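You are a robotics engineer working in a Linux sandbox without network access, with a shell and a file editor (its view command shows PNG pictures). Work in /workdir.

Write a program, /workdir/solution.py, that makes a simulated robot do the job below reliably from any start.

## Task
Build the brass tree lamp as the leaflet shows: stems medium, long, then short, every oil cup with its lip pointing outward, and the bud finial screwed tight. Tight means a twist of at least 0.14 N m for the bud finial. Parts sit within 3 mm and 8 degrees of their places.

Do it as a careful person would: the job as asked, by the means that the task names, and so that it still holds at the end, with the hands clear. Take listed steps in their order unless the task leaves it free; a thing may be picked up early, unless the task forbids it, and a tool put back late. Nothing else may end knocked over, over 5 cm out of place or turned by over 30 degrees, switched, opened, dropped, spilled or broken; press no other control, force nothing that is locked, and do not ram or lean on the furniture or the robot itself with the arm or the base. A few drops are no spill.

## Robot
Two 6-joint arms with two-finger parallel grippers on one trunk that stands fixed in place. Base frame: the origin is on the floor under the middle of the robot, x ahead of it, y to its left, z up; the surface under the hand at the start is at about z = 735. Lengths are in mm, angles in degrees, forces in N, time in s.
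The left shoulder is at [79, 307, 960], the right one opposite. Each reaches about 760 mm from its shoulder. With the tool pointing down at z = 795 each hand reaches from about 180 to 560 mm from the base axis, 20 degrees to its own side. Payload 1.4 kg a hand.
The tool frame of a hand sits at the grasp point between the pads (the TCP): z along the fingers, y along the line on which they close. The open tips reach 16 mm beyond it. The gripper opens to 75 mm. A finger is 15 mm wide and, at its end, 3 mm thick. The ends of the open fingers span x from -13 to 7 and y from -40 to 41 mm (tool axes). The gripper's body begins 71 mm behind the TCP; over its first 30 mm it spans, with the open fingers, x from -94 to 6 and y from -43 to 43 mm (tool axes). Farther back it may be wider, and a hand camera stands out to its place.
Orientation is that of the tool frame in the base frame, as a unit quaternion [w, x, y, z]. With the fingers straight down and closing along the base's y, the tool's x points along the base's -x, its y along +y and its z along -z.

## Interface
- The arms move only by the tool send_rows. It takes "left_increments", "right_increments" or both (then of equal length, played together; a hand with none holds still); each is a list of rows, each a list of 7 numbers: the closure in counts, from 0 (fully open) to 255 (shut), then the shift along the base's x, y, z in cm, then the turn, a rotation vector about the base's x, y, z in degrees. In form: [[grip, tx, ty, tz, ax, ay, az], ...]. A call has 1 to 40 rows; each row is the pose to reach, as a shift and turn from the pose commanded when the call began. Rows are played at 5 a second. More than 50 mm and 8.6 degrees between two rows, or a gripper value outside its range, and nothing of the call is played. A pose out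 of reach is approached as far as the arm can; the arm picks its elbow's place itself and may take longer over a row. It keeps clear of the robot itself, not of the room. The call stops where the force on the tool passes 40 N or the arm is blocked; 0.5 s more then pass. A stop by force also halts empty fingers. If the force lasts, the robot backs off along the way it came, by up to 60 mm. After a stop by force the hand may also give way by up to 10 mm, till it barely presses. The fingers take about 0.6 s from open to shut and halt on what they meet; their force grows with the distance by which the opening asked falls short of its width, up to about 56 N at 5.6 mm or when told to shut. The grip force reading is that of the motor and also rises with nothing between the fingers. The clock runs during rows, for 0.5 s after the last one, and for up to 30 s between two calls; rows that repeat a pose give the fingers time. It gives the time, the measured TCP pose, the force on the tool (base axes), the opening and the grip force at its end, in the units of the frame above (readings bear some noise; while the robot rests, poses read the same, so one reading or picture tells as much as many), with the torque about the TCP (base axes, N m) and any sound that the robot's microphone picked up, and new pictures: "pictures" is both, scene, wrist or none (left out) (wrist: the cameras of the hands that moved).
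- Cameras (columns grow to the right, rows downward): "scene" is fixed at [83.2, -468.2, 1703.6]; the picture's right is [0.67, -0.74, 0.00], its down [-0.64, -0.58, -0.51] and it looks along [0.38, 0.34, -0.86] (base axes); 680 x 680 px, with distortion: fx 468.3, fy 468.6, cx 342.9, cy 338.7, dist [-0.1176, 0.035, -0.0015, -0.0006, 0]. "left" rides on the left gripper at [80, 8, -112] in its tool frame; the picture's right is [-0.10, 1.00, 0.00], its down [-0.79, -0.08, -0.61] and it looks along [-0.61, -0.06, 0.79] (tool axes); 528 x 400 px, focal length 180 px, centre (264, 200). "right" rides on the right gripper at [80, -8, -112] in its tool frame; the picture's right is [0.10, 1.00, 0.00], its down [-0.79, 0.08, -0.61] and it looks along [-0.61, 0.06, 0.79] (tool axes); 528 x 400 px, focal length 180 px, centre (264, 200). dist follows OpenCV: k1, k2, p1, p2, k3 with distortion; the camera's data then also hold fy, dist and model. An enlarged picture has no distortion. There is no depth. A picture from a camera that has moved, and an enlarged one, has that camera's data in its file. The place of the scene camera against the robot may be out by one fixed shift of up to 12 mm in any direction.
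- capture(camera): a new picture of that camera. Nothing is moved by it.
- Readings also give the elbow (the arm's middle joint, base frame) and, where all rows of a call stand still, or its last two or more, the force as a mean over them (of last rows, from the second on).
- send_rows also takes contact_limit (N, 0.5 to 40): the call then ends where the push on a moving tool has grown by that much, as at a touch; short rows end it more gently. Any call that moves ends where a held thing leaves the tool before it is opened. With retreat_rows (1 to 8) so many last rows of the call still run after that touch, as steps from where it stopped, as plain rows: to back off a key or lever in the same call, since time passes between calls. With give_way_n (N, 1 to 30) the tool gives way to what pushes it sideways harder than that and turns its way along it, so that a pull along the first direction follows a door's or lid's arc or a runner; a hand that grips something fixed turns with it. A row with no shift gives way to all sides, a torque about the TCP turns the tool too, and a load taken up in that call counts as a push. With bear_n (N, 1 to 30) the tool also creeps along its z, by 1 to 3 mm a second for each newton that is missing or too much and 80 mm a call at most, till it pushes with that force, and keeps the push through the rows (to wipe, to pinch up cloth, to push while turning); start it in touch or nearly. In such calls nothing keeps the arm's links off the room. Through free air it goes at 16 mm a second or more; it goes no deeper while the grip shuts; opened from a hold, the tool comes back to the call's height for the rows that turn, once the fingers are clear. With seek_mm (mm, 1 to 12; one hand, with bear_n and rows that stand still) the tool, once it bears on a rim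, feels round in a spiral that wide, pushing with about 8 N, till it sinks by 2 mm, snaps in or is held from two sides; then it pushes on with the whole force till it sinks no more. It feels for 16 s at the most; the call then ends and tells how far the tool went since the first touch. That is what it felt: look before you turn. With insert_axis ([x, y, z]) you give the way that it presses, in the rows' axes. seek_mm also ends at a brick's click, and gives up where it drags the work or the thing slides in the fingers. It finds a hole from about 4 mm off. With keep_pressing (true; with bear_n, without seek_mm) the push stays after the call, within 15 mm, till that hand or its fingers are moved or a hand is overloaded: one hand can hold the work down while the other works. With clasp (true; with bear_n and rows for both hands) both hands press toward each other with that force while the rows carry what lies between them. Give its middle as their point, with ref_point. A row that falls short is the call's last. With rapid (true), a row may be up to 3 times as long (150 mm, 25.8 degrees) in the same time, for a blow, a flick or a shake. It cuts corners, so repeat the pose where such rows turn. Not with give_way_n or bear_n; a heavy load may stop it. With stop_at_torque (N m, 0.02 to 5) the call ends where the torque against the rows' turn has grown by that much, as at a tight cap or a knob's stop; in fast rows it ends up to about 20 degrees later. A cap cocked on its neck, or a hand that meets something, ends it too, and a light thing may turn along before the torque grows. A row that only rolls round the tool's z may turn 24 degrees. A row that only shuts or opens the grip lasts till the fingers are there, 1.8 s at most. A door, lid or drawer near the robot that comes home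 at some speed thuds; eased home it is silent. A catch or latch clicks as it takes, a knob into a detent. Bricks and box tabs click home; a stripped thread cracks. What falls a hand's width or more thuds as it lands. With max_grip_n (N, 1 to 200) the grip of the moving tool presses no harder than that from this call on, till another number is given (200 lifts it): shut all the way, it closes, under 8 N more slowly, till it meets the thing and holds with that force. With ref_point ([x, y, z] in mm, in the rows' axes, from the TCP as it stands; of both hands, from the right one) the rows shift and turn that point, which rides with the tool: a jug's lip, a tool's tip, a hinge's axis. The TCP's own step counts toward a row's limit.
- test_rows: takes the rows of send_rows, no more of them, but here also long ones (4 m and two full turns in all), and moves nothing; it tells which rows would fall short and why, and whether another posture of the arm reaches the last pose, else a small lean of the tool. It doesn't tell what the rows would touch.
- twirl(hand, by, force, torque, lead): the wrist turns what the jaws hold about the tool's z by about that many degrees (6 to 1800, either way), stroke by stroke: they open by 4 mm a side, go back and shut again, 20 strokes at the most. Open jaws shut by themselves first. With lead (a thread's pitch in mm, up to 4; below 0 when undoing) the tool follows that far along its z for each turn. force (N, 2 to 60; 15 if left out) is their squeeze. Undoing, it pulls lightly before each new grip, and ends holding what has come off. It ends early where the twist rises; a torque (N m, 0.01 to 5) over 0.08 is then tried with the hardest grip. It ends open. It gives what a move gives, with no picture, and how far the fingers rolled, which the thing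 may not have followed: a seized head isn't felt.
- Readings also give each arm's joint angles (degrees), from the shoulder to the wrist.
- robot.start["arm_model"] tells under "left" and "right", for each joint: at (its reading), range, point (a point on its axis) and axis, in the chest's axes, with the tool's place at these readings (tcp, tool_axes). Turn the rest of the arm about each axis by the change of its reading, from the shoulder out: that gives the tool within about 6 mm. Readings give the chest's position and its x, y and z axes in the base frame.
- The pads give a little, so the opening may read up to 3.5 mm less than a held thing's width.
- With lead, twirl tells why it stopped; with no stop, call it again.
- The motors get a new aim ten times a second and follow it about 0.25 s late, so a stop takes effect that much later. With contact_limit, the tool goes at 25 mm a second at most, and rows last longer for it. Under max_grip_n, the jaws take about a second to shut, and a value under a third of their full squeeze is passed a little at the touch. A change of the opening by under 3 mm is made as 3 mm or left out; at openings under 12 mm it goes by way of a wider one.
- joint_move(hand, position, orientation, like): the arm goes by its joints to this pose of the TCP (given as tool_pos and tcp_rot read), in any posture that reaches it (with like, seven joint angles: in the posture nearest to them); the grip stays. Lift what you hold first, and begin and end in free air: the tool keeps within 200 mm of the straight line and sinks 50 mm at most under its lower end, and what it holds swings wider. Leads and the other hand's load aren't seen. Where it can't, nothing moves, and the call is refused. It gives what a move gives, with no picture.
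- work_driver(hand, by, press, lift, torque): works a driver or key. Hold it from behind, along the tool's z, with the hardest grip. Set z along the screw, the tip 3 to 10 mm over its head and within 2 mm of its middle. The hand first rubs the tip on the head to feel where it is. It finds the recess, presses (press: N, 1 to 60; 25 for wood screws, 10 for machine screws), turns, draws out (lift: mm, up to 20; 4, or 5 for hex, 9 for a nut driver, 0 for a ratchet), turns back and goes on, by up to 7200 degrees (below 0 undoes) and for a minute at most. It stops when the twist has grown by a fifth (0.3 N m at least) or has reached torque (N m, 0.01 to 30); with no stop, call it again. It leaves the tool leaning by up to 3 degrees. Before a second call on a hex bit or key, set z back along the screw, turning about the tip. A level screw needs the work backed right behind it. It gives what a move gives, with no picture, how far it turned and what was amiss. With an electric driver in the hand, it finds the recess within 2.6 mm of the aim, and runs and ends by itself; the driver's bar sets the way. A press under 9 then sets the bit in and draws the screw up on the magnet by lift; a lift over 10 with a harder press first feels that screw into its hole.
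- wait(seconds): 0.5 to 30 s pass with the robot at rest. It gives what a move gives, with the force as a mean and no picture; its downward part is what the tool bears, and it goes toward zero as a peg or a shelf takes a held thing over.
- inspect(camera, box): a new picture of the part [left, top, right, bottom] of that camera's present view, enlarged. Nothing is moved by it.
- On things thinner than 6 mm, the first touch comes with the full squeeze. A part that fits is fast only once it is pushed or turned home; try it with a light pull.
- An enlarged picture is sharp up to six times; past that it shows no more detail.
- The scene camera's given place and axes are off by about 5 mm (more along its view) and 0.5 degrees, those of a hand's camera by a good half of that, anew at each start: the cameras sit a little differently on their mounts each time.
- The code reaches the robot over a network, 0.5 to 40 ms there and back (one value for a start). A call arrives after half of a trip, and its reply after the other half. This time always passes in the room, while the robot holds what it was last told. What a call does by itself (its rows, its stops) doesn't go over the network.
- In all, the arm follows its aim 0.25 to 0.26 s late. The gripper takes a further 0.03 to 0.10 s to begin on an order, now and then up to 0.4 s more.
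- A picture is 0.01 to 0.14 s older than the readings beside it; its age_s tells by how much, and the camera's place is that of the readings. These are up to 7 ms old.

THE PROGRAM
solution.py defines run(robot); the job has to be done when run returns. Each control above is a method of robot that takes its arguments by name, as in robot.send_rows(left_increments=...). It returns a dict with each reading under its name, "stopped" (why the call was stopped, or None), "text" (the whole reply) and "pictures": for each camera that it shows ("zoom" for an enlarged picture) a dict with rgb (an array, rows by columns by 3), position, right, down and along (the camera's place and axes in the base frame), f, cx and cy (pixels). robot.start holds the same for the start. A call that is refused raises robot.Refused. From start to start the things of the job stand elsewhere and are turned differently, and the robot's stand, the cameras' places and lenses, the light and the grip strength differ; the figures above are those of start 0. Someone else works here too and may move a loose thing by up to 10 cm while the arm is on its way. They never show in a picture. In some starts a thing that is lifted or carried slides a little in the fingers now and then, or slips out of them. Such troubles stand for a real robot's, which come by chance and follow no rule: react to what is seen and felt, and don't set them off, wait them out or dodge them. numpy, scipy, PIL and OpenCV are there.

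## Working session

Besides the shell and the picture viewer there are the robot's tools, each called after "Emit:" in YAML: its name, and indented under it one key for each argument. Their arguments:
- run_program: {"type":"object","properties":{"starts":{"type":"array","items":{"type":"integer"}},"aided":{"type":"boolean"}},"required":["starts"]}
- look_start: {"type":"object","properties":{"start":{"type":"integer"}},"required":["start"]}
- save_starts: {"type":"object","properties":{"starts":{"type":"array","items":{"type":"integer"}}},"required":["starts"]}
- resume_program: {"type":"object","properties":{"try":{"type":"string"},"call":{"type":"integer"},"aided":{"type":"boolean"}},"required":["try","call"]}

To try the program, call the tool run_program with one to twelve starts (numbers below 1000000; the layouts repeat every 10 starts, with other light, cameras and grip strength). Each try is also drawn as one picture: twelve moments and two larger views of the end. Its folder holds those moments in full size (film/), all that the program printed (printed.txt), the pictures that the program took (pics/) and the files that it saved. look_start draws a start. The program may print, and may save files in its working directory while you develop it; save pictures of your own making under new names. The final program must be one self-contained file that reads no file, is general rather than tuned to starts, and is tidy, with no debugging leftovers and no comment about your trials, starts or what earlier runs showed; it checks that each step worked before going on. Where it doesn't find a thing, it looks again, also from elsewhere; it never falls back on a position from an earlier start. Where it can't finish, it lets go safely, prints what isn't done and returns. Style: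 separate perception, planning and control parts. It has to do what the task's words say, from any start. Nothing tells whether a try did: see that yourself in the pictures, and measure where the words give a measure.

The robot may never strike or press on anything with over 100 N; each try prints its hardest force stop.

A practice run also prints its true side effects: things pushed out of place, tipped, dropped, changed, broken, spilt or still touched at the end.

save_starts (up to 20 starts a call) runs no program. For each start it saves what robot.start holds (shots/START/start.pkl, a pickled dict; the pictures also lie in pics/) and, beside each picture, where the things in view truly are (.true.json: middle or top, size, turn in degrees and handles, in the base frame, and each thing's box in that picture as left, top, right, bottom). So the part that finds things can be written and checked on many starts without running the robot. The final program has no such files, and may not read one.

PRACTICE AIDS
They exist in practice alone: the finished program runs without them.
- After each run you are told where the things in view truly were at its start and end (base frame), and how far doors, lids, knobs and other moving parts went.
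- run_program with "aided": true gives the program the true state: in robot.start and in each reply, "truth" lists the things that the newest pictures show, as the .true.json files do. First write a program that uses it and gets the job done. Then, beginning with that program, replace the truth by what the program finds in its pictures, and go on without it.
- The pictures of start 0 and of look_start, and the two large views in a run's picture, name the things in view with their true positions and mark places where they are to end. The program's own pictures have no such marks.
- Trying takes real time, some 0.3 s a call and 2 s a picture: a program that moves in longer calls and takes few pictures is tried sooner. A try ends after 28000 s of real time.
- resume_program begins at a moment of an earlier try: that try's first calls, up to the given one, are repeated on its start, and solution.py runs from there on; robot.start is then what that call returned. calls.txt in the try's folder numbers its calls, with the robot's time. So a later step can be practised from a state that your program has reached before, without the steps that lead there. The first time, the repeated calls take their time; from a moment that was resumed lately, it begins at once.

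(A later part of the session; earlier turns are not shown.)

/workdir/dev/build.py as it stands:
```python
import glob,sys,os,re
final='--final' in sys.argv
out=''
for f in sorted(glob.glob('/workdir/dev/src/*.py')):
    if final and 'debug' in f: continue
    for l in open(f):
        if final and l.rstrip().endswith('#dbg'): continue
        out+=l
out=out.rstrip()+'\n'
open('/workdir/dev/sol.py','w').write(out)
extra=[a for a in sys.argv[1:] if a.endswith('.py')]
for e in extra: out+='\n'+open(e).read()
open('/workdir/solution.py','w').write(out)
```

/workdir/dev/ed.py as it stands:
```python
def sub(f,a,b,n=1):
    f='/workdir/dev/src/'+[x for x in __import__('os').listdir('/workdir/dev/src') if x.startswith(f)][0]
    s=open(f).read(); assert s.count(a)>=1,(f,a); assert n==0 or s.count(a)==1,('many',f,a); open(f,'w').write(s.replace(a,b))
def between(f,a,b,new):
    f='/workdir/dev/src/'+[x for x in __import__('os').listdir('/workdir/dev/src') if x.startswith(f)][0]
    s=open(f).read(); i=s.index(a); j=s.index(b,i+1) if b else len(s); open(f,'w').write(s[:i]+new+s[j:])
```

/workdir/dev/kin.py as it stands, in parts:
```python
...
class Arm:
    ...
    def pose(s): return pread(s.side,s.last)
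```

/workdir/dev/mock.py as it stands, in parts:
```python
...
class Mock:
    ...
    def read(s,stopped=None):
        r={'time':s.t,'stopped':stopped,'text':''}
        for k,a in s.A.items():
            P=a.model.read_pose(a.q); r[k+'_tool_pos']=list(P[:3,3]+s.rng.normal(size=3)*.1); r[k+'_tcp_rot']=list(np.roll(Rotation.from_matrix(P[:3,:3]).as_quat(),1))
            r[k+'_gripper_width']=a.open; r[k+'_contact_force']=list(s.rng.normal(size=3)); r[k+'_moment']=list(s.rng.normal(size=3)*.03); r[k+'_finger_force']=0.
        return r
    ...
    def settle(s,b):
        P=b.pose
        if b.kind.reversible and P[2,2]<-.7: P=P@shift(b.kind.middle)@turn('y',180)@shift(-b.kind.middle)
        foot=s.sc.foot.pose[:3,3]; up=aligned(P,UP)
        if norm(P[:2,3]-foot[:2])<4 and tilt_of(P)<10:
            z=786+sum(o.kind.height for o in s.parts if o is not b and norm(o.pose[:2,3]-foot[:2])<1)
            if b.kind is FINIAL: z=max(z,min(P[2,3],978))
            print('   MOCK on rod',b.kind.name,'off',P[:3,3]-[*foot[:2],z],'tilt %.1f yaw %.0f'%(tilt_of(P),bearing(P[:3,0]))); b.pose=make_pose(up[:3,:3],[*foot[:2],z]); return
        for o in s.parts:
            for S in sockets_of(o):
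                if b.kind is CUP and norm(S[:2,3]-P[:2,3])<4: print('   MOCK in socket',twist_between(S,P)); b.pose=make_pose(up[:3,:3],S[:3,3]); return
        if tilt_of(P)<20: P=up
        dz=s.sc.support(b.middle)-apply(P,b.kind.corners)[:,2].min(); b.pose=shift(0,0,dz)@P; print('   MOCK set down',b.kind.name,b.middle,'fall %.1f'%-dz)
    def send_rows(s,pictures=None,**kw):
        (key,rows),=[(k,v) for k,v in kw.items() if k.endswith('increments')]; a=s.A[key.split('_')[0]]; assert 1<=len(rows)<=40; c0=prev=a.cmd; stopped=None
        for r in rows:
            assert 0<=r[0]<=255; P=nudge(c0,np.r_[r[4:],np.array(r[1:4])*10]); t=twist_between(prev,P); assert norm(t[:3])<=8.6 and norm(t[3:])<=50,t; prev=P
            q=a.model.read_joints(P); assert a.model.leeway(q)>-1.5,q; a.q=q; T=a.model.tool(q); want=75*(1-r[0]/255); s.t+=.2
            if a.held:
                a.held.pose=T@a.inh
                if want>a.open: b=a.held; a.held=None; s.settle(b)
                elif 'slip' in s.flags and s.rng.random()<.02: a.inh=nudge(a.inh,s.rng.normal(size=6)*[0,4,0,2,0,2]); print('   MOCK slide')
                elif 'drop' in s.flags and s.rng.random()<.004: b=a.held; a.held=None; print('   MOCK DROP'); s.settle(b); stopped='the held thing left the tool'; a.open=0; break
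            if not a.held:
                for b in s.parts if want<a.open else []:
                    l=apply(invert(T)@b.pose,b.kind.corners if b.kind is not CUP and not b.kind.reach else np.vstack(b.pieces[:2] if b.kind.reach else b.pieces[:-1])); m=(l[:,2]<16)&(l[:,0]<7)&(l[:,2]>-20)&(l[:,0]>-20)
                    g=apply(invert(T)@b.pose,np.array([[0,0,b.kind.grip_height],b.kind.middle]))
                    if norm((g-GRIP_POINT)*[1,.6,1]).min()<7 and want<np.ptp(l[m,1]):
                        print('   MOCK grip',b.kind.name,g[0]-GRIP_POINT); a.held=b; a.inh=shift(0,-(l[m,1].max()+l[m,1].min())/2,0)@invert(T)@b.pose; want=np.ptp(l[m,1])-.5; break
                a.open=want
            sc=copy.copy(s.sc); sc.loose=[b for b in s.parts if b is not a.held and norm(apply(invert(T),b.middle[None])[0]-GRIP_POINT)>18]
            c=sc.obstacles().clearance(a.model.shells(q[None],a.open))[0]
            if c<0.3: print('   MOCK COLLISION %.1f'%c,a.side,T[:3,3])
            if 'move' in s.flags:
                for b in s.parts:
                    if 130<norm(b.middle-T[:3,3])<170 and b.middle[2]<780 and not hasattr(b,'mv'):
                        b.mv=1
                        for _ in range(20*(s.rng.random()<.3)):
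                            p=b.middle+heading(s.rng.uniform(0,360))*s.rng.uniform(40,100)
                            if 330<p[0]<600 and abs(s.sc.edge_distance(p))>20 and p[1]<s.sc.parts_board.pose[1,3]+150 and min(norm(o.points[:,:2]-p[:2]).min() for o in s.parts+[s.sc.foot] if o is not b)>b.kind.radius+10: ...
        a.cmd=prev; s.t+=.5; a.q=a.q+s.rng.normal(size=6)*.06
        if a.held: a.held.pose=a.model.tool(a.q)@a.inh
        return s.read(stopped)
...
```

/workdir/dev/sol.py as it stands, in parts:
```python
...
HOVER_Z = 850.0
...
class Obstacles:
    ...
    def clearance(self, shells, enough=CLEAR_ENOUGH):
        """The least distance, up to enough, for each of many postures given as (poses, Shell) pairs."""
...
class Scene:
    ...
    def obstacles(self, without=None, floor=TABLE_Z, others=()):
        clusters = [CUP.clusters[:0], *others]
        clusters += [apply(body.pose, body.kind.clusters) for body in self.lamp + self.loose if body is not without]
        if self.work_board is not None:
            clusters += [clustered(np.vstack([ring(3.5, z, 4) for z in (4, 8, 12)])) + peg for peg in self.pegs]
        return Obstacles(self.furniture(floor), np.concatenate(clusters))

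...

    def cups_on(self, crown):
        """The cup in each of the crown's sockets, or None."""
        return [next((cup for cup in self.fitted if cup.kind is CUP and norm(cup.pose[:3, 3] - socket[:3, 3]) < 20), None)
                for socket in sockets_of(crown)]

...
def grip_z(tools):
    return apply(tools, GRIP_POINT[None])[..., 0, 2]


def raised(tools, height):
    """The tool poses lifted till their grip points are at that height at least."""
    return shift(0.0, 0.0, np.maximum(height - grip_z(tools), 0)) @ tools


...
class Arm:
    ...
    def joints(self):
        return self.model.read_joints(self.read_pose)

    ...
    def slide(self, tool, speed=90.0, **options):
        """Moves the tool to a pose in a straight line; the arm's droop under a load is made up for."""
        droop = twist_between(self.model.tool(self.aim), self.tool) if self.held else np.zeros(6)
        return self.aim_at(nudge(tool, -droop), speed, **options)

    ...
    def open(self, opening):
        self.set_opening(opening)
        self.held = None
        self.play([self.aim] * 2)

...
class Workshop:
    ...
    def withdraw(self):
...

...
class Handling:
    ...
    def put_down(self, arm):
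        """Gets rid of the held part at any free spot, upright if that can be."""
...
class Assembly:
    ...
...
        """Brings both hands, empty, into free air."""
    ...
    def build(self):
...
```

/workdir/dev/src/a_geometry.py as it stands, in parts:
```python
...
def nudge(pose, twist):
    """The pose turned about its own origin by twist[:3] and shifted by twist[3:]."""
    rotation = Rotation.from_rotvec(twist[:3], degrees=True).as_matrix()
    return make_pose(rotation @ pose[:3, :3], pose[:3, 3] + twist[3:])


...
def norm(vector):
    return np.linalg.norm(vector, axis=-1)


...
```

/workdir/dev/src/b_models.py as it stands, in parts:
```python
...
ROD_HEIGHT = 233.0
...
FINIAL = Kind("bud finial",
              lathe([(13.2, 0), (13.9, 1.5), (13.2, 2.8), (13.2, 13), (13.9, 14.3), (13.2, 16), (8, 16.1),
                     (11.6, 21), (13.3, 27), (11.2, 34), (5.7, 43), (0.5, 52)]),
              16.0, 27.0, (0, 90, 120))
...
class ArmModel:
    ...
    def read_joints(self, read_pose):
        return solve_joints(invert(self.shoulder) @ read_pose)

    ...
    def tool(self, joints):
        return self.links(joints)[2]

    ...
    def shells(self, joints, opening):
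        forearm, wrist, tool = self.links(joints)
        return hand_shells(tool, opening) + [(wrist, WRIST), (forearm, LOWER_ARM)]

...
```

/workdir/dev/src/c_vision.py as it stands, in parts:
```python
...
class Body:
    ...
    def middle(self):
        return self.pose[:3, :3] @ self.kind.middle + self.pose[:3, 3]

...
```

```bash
        """Looks once more at every cup of the finished lamp."""
        crowns = [self.scene.on_rod(kind) for kind in CROWN_YAW]
        cups = [(crown, cup) for crown in crowns for cup in self.scene.cups_on(crown)]
        self.checked = all([self.fitting.check(crown, cup, from_here=False) for crown, cup in cups])

    def steps_left(self):
        """The steps that are not done, in their order, as (description, action)."""
        if not self.surveyed:
            yield "finding the parts", self.look_round
        for kind in STACK:
            part = self.scene.on_rod(kind)
            if part is None:
                yield f"fitting the {kind.name}", functools.partial(self.stack, kind)
            for _ in range(self.scene.cups_on(part).count(None) if part else kind.folds):
                yield f"setting a cup on the {kind.name}", functools.partial(self.hang_cup, part)
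        if not self.tight:
            yield "tightening the finial", self.tighten
        if not self.checked:
            yield "checking the cups", self.check_cups

    def free_hands(self):
        """Brings both hands, empty, into free air."""
        for arm in (self.builder, self.shop.helper):
            if not arm.held and arm.closure == 255:
                arm.open(arm.opening + 16)
            if grip_z(arm.tool) < HOVER_Z - 5:
                arm.slide(raised(arm.tool, HOVER_Z))
            elif arm is self.builder and self.scene.foot and not arm.held:
                if self.scene.obstacles().clearance(arm.shells(arm.joints[None]))[0] < CLEAR_ENOUGH:
                    self.shop.withdraw()
            if arm.held:
                self.handling.put_down(arm)

    def build(self):
        """Works till the lamp is done, or till many tries in a row bring it no farther."""
        fewest, tries = np.inf, 0
        while steps := list(self.steps_left()):
            fewest, tries = min(fewest, len(steps)), 0 if len(steps) < fewest else tries + 1
            if tries > MOST_TRIES:
                return
            description, action = steps[0]
            checkpoint(self, description)  #dbg
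            try:
                self.free_hands()
                (self.fitting.review if self.fitting.unchecked else action)()
            except (Setback, ValueError) as setback:
                print(f"Setback in {description}: {setback}")
                log('SETBACK', setback, '' if isinstance(setback, Setback) else traceback.format_exc())  #dbg

    def leave(self):
        """Lets go of whatever is held and takes both hands away from the lamp."""
        for action in (self.free_hands, self.free_hands, *(functools.partial(self.shop.park, arm) for arm in self.shop.arms)):
            try:
                action()
            except (Setback, ValueError) as setback:
                print(f"Setback in taking the hands away: {setback}")


def run(robot):
    robot = Spy(robot)  #dbg
    assembly = Assembly(robot)
    assembly = resumed(robot, assembly)  #dbg
    assembly.build()
    assembly.leave()
    undone = list(dict.fromkeys(description for description, _ in assembly.steps_left()))
    print("Not done: " + "; ".join(undone) if undone else "The lamp is built and the finial is tight.")
EOF
cat > e2.py <<'EOF'
from ed import *
sub('f_','CARRY_SQUEEZE = 25.0\n','''CARRY_SQUEEZE = 25.0
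SCREW_SQUEEZE = 45.0
SCREW_OPENING = 44.0
SEATING_TORQUE = 0.15
TIGHT_LAG = 2.1
MOST_TRIES = 10
''')
sub('f_','''        self.builder, self.helper = Arm(robot, "right"), Arm(robot, "left")
        self.scene = Scene()
        self.last_seen = np.zeros(3)
''','''        self.arms = self.builder, self.helper = Arm(robot, "right"), Arm(robot, "left")
        self.scene = Scene()
        self.last_seen = np.array([480.0, 0.0, BOARD_Z])
''')
sub('f_','for arm in (self.builder, self.helper) if arm.held]','for arm in self.arms if arm.held]')
sub('f_','''    def view(self''','''    def withdraw(self):
        """Backs the builder's open hand off what it has let go."""
        arm = self.builder
        arm.slide(shift(clear_way(arm.model, self.scene.obstacles(), arm.tool, arm.opening)) @ arm.tool)

    def view(self''')
sub('f_','''        self.find_mount(builder)
''','''        scene.work_board = scene.parts_board = scene.foot = None
        self.find_mount(builder)
''')
sub('d_','''def plan_travel(''','''def clear_way(model, obstacles, tool, opening):
    """The shift by which an open hand best gets clear of what is between its fingers."""
    back, level = -tool[:3, 2], -heading(bearing(tool[:3, 1]) - 90)
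    ways = [60 * back, 60 * UP + 30 * back, 45 * UP, 45 * UP + 45 * level, 20 * UP + 60 * level]
    paths = [straight_path(model, tool, shift(way) @ tool) for way in ways]
    rooms = [obstacles.clearance(model.shells(path, opening)).clip(-3, 6).mean() if model.leeway(path[1:]).min() > 1 else -9
             for path in paths]
    return ways[np.argmax(np.round(rooms, 1))]


def plan_travel(''')
between('d_','def plan_stroke','def plan_view','''def plan_stroke(model, obstacles, finial, opening, like=None):
    """The widest clockwise swing of a hand that holds the standing finial, as (first tool pose, angle).

    like: a tool pose whose pitch is to be kept.
    """
    strokes, point = [], finial.pose[:3, 3] + FINIAL.grip_height * UP
    for pitch in (12, 16, 20, 24, 28, 34, 42) if like is None else [180 - tilt_of(like)]:
        tool = shift(point) @ tool_attitude(bearing(point - model.shoulder[:3, 3]), pitch) @ shift(-GRIP_POINT)
        least, greatest = turning_range(model, obstacles, tool, point, opening)
        strokes.append((turn_about(point, greatest) @ tool, greatest - least))
    return max(strokes, key=lambda stroke: stroke[1])


''')
sub('d_','''class Grasps:''','''def sits_well(part, pose):
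    """Whether a part that is measured at the pose is in its place on the lamp."""
    error = twist_between(part.pose, pose)
    if part.kind is CUP:
        return norm(error[:2]) < 6 and abs(error[2]) < 5.5 and norm(error[3:5]) < 4 and abs(error[5]) < 3.5
    return norm(error[3:5]) < 7 and abs(error[5]) < 6


class Grasps:''')
sub('y_','import pickle, time, os, sys','import pickle, time, os, sys, traceback')
open('/workdir/dev/src/y_debug.py','a').write('''RESUME=None
def resumed(robot,A):
    return restore(robot,RESUME) if RESUME else A
''')
EOF
python3 e2.py && cd .. && python3 dev/build.py && python3 -m pyflakes solution.py 2>&1 | head; cat dev/q1.py
```

```text
python3.13: No module named pyflakes
from ld import *
A=state('/workdir/runs/012_start1',293); sc=A.scene; arm=A.builder; m=arm.model
sc.fitted+= [Body.of(CUP,s) for c in list(sc.fitted) for s in sockets_of(c)]
print('foot',sc.foot.pose[:3,3],'inhand',arm.in_hand[:3,3])
for fy in (-160,-210,-260,-310):
    sc.move_lamp(np.array([0,fy-sc.foot.pose[1,3],0])); ob=sc.obstacles(); o=[]
    for a in (-45,-32,-20,8,14,20,26,32,39,45,54):
        az=np.arange(-180,180,5.)+(180 if a<0 else 0); r=[]
        T=shift(0,0,16)@sc.seat(FINIAL)@tool_attitude(az,np.full(len(az),a))@shift(-GRIP_POINT)
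        q=m.joints_for(T); q2=m.joints_for(shift(0,0,14)@T); ok=np.minimum(m.leeway(q),m.leeway(q2))>3
        if ok.any():
            c=ob.clearance(m.shells(q[ok],36.)); d=np.abs(np.diff(q[ok],axis=0)).mean(0)/5
            o.append('a%d: %d..%d c%.0f'%(a,az[ok].min(),az[ok].max(),c.min())+(str(d.round(2)) if fy==-260 else ''))
    print(fy,*o,sep=' | ')
```

```bash
cd /workdir/dev && cat > e3.py <<'EOF'
from ed import *
between('g_','    def free_hands','    def build(self)','''    def free_hands(self):
        """Brings both hands, empty, into free air. A part that is on the rod already is let go there."""
        shop, scene = self.shop, self.scene
        for arm in shop.arms:
            if arm.closure == 255 and (not arm.held or scene.round_rod(arm.load)):
                shop.last_seen = arm.tool[:3, 3]
                arm.open(arm.opening + 16)
            if grip_z(arm.tool) < HOVER_Z - 5 and not scene.near_lamp(arm.tool[:3, 3]):
                arm.slide(raised(arm.tool, HOVER_Z))
            elif not arm.held and scene.obstacles().clearance(arm.shells(arm.joints[None]))[0] < 10:
                shop.withdraw(arm)
            if arm.held:
                self.handling.put_down(arm)

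''')
sub('g_','self.shop.withdraw()','self.shop.withdraw(self.builder)',0)
sub('f_','''    def withdraw(self):
        """Backs the builder's open hand off what it has let go."""
        arm = self.builder
''','''    def withdraw(self, arm):
        """Backs the open hand off what it has let go."""
''')
sub('d_','''    def cups_on(self''','''    def near_lamp(self, point):
        return self.foot is not None and norm((point - self.foot.pose[:3, 3])[:2]) < 30

    def round_rod(self, part):
        """Whether the rod goes through a part that is held."""
        return self.near_lamp(part.middle) and part.pose[2, 3] < self.foot.pose[2, 3] + ROD_HEIGHT

    def cups_on(self''')
sub('d_','near_lamp','near_rod',0)
sub('g_','near_lamp','near_rod',0)
sub('g_','''                self.free_hands()
                (self''','''                if self.surveyed:
                    self.free_hands()
                (self''')
EOF
python3 e3.py && python3 - <<'EOF'
s=open('/workdir/dev/mock.py').read()
s=s.replace("""        a.cmd=prev; s.t+=.5;""","""        if 'stop_at_torque' in kw:
            s.strokes=getattr(s,'strokes',0)+1
            if s.strokes>19: stopped='the torque grew'
        elif getattr(s,'strokes',0)>19 and a.held and a.held.kind is FINIAL and len(rows)<3: a.q=a.model.read_joints(nudge(prev,np.r_[0,0,3.,0,0,0]))
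        a.cmd=prev; s.t+=.5;""")
s=s.replace("z=786+sum","z=787+sum").replace("min(P[2,3],978)","min(P[2,3]+.3,975)")
s=s.replace("""                elif 'slip' in s.flags and""","""                elif norm(a.held.middle[:2]-s.sc.foot.pose[:2,3])<8: pass
                elif 'slip' in s.flags and""")
open('/workdir/dev/mock.py','w').write(s)
EOF
cd .. && python3 dev/build.py && (python3 dev/mock.py 0 1 > /tmp/m0.txt 2>&1 & python3 dev/mock.py 5 2 move slip drop > /tmp/m5.txt 2>&1; wait); grep -v "MOCK grip" /tmp/m0.txt | cut -c1-150 | tail -42;  grep -v "MOCK grip\|set down\|slide\|on rod bud" /tmp/m5.txt | cut -c1-150 | tail -50
```

```text
   MOCK set down medium stem [344.04 -37.59 757.  ] fall 0.7
   MOCK set down medium stem [399.18  82.44 769.  ] fall -0.9
   MOCK on rod medium stem off [-1.97  0.29  7.54] tilt 0.1 yaw -143
Setback in fitting the four-armed crown: no free way for the right arm
Setback in fitting the four-armed crown: no free way for the right arm
Setback in fitting the four-armed crown: no free way for the right arm
Setback in fitting the four-armed crown: no free way for the right arm
Setback in fitting the four-armed crown: no free way for the right arm
Setback in fitting the four-armed crown: no free way for the right arm
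Setback in fitting the four-armed crown: no free way for the right arm
Setback in fitting the four-armed crown: no free way for the right arm
Setback in fitting the four-armed crown: no free way for the right arm
Setback in fitting the four-armed crown: no free way for the right arm
Setback in fitting the four-armed crown: no free way for the right arm
Not done: fitting the four-armed crown; setting a cup on the four-armed crown; fitting the long stem; fitting the three-armed crown; setting a cup on 
mock time 166.5999999999993 cpu 54.291834794
   MOCK COLLISION -8.0 right [514.64 183.78 775.67]
   MOCK on rod four-armed crown off [ 0.2  -0.25  4.61] tilt 0.1 yaw -135
Setback in setting a cup on the four-armed crown: the oil cup is not where it was
   MOCK in socket [-0.17  0.29  0.05 -0.21  0.01  0.16]
   MOCK in socket [ 0.18  0.11  0.03  0.35  0.24 -1.21]
   MOCK in socket [ 0.56  0.16 -2.39  0.3   2.72 -1.08]
   MOCK in socket [-0.16  0.35 -0.12 -0.08  0.75 -2.6 ]
   MOCK on rod long stem off [0.85 0.03 6.56] tilt 0.5 yaw -171
   MOCK on rod three-armed crown off [ 0.3  -0.38  2.71] tilt 0.0 yaw -119
   MOCK DROP
Setback in setting a cup on the three-armed crown: the oil cup slipped out of the fingers
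   MOCK in socket [ 0.17  0.01  0.18  0.37  0.34 -1.55]
   MOCK COLLISION -5.3 left [280.86   1.79 835.78]
   MOCK COLLISION -5.1 left [281.03   1.6  820.09]
   MOCK COLLISION -5.1 left [281.1    1.52 812.24]
   MOCK COLLISION -5.3 left [280.82   1.68 804.42]
   MOCK COLLISION -5.9 left [280.24   2.02 788.77]
   MOCK COLLISION -6.1 left [279.94   2.2  780.94]
   MOCK COLLISION -6.2 left [280.12   1.9  778.92]
   MOCK COLLISION -6.3 left [280.45   1.31 774.89]
   MOCK COLLISION -6.4 left [280.61   1.02 772.87]
   MOCK COLLISION -6.5 left [280.52   0.9  771.35]
   MOCK COLLISION -6.7 left [280.33   0.67 768.32]
   MOCK COLLISION -6.9 left [280.15   0.43 765.29]
   MOCK COLLISION -7.0 left [280.05   0.32 763.77]
   MOCK COLLISION -6.9 left [280.15  -0.02 763.85]
   MOCK COLLISION -6.8 left [280.24  -0.37 763.93]
   MOCK COLLISION -6.8 left [280.24  -0.37 763.93]
   MOCK COLLISION -6.8 left [280.24  -0.37 763.93]
   MOCK COLLISION -6.8 left [280.28  -0.33 771.89]
   MOCK COLLISION -6.6 left [280.35  -0.23 787.8 ]
   MOCK COLLISION -6.5 left [280.42  -0.15 803.71]
   MOCK COLLISION -6.4 left [280.49  -0.06 819.61]
   MOCK COLLISION -6.3 left [280.56   0.05 835.5 ]
   MOCK COLLISION -2.5 left [280.63   0.14 851.38]
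   MOCK COLLISION -2.5 left [280.66   0.19 859.32]
   MOCK in socket [-0.13  0.24  0.06 -0.06 -0.95 -1.53]
Setback in setting a cup on the three-armed crown: no way to take the oil cup
Setback in setting a cup on the three-armed crown: no free way for the right arm
Setback in setting a cup on the three-armed crown: no free way for the right arm
Setback in setting a cup on the three-armed crown: no free way for the right arm
Setback in setting a cup on the three-armed crown: no free way for the right arm
Setback in setting a cup on the three-armed crown: no free way for the right arm
Setback in setting a cup on the three-armed crown: no free way for the right arm
Setback in setting a cup on the three-armed crown: no free way for the right arm
Setback in setting a cup on the three-armed crown: no free way for the right arm
Setback in setting a cup on the three-armed crown: no free way for the right arm
Setback in setting a cup on the three-armed crown: no free way for the right arm
Not done: setting a cup on the three-armed crown; fitting the short stem; fitting the bud finial; tightening the finial; checking the cups
mock time 809.0000000000368 cpu 129.625015285
```

```bash
cd /workdir && grep -v "fit \|found" /tmp/mock0/log.txt | tail -42 | head -16 | cut -c1-170; ls /tmp/mock0/ck; tail -3 /tmp/mock0/moves.txt; echo; grep -v "fit \|found" /tmp/mock5/log.txt | grep -n "MOVE\|SETB" | cut -c1-150 | tail -32; ls /tmp/mock5/ck | sort -n | tail -3; tail -3 /tmp/mock5/moves.txt
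```

```text
[138 163s c44] ==== CKPT fitting the four-armed crown
[138 163s c44] behind long stem 1.6933914432177692 1.6933914432177692
[138 163s c44] behind three-armed crown 3.1526796435121236 3.1526796435121236
[138 163s c44] behind short stem 2.2852901699279786 2.2852901699279786
[138 163s c45] behind bud finial 8.890255150780636 25.839155595918324
[138 163s c45] MOVE bud finial(674,-271 t90) r c53 a=120 wp=33 az=-13 -> (288,-584 t90)
[138 163s c46] SETBACK no free way for the right arm 
[138 163s c46] ==== CKPT fitting the four-armed crown
[138 163s c46] behind long stem 1.6933914432177692 1.6933914432177692
[138 163s c46] behind three-armed crown 3.1526796435121236 3.1526796435121236
[138 163s c46] behind short stem 2.2852901699279786 2.2852901699279786
[138 163s c46] behind bud finial 8.890255150780636 25.839155595918324
[138 163s c46] MOVE bud finial(674,-271 t90) r c58 a=120 wp=33 az=-13 -> (288,-584 t90)
[138 163s c47] SETBACK no free way for the right arm 
[138 163s c47] ==== CKPT fitting the four-armed crown
[138 163s c47] behind long stem 1.6933914432177692 1.6933914432177692
0.pkl
137.pkl
138.pkl
61.pkl
[135 159s] r 5 lag [-0.01  0.04 -0.02 -0.03  0.46 -0.45] F [-0.21 -0.24 -0.04] M [-0.06  0.01 -0.03] w 52.6 q [ 14.   7. 151. -32.  15.   9.]  
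[138 163s] l 18 lag [ 0.07  0.01  0.04 -0.6   0.41 -0.02] F [-0.74  0.29  0.03] M [0.04 0.01 0.02] w 52.7 q [ 15. -15.  95.  65.  -0.   0.]  
[139 167s] r 14 lag [ 0.05 -0.05  0.05  0.02  0.35  0.36] F [ 0.8  -0.06 -1.49] M [-0.   -0.02 -0.01] w 42.0 q [-25. -15.  95.  65.  -0.   0.]  

38:[138 159s c39] MOVE bud finial(594,-179 t89) r c27 a=135 END wp=32 az=-237 -> (284,-620 t89)
44:[150 182s c40] SETBACK the bud finial slipped out of the fingers 
50:[169 197s c43] MOVE four-armed crown(552,167 t0) r c13 a=57 wp=57 az=46 -> goal
65:[199 232s c46] MOVE oil cup(409,136 t0) r c5 a=24 wp=24 az=19 -> goal
67:[203 239s c47] SETBACK the oil cup is not where it was 
69:[216 253s c51] MOVE oil cup(426,37 t0) r c5 a=24 wp=24 az=20 -> goal
85:[245 284s c54] MOVE oil cup(596,299 t0) l c14 a=32 wp=32 az=-33 -> (376,-4 t0)
93:[267 305s c55] MOVE oil cup(374,-5 t0) r c5 a=16 wp=16 az=-10 -> goal
109:[296 339s c59] MOVE oil cup(503,285 t0) l c14 a=32 wp=32 az=-24 -> (424,116 t0)
117:[318 360s c60] MOVE oil cup(425,116 t0) r c7 a=32 wp=32 az=-10 -> goal
137:[353 392s c63] MOVE oil cup(457,387 t0) l c14 a=32 wp=32 az=56 -> (304,-4 t0)
145:[376 423s c65] MOVE oil cup(304,-4 t0) r c4 a=24 wp=24 az=-270 -> goal
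161:[405 455s c67] MOVE long stem(342,-351 t89) r c5 a=-120 wp=31 az=-89 -> goal
176:[436 494s c69] MOVE three-armed crown(487,-449 t0) r c9 a=51 wp=51 az=-32 -> goal
191:[466 523s c72] MOVE oil cup(533,387 t0) l c13 a=-16 wp=16 az=-84 -> (304,-4 t0)
199:[489 549s c74] MOVE oil cup(304,-4 t0) r c3 a=24 wp=24 az=70 -> goal
205:[501 570s c75] SETBACK the oil cup slipped out of the fingers 
211:[523 598s c83] MOVE oil cup(607,377 t0) l c18 a=32 wp=32 az=57 -> (424,116 t0)
219:[545 619s c84] MOVE oil cup(425,115 t0) r c5 a=24 wp=24 az=49 -> goal
237:[577 648s c88] MOVE oil cup(386,305 t55) l c35 a=-16 wp=39 az=-46 -> (304,-4 t0)
245:[599 672s c90] MOVE oil cup(304,-5 t0) r c6 a=24 wp=24 az=-260 -> goal
262:[630 708s c94] SETBACK no way to take the oil cup 
264:[640 723s c97] SETBACK no free way for the right arm 
266:[649 732s c101] SETBACK no free way for the right arm 
268:[658 741s c105] SETBACK no free way for the right arm 
270:[667 750s c108] SETBACK no free way for the right arm 
272:[676 759s c112] SETBACK no free way for the right arm 
274:[685 768s c115] SETBACK no free way for the right arm 
276:[694 776s c119] SETBACK no free way for the right arm 
278:[703 785s c123] SETBACK no free way for the right arm 
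280:[712 794s c126] SETBACK no free way for the right arm 
282:[721 803s c129] SETBACK no free way for the right arm 
694.pkl
703.pkl
712.pkl
[716 799s] r 15 lag [-0.07  0.08 -0.1  -0.44 -0.72 -0.39] F [ 0.17 -1.04  0.09] M [-0.   -0.05  0.02] w 58.7 q [ 13.  27.  65.  75.  -9. -23.]  
[719 803s] r 17 lag [-0.03 -0.03 -0.05 -0.5  -0.61  0.02] F [-0.44  1.34  0.78] M [ 0.01  0.01 -0.01] w 58.7 q [ 32.  60.  48.  68.  21. -10.]  
[722 809s] r 27 lag [-0.16 -0.03 -0.2  -0.22 -0.73  0.68] F [-0.22  0.28  1.33] M [ 0.05 -0.    0.02] w 58.7 q [-25. -15.  95.  65.   0.   0.]  
```

```bash
cd /workdir && wc -l dev/src/*.py && ls dev runs
```

```text
   190 dev/src/a_geometry.py
   203 dev/src/b_models.py
   475 dev/src/c_vision.py
   492 dev/src/d_planning.py
   161 dev/src/e_control.py
   257 dev/src/f_job.py
   546 dev/src/g_build.py
    86 dev/src/y_debug.py
  2410 total
dev:
__pycache__
b1.py
b2.py
build.py
c1.pkl
c1.py
c2.py
c3.py
c4.pkl
c4.py
c5.py
c6.py
cups0.pkl
cups4.pkl
cups7.pkl
e1.py
e2.py
e3.py
ed.py
f1.py
f2.py
kin.py
ld.py
lg.sh
m.py
mock.py
p1.py
p2.py
p3.py
p4.py
per.py
q1.py
s1.py
s2.py
sol.py
src
t1.py
t2.py
t3.py
t4.py
v1.py
v2.py
v3.py
w1.py
w2.py
w3.py
w4.py
x1.py
x2.py
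x3.py
x4.py

runs:
002_start1
003_start7
004_start10
004_start19
005_start5
006_start10
006_start3
006_start6
006_start7
007_start0
007_start4
007_start7
007_start8
008_start0
008_start4
008_start7
009_start0
009_start7
010_start0
010_start7
011_start0
011_start7
012_start0
012_start1
012_start3
013_start1
014_start1
015_start1
016_start1
```

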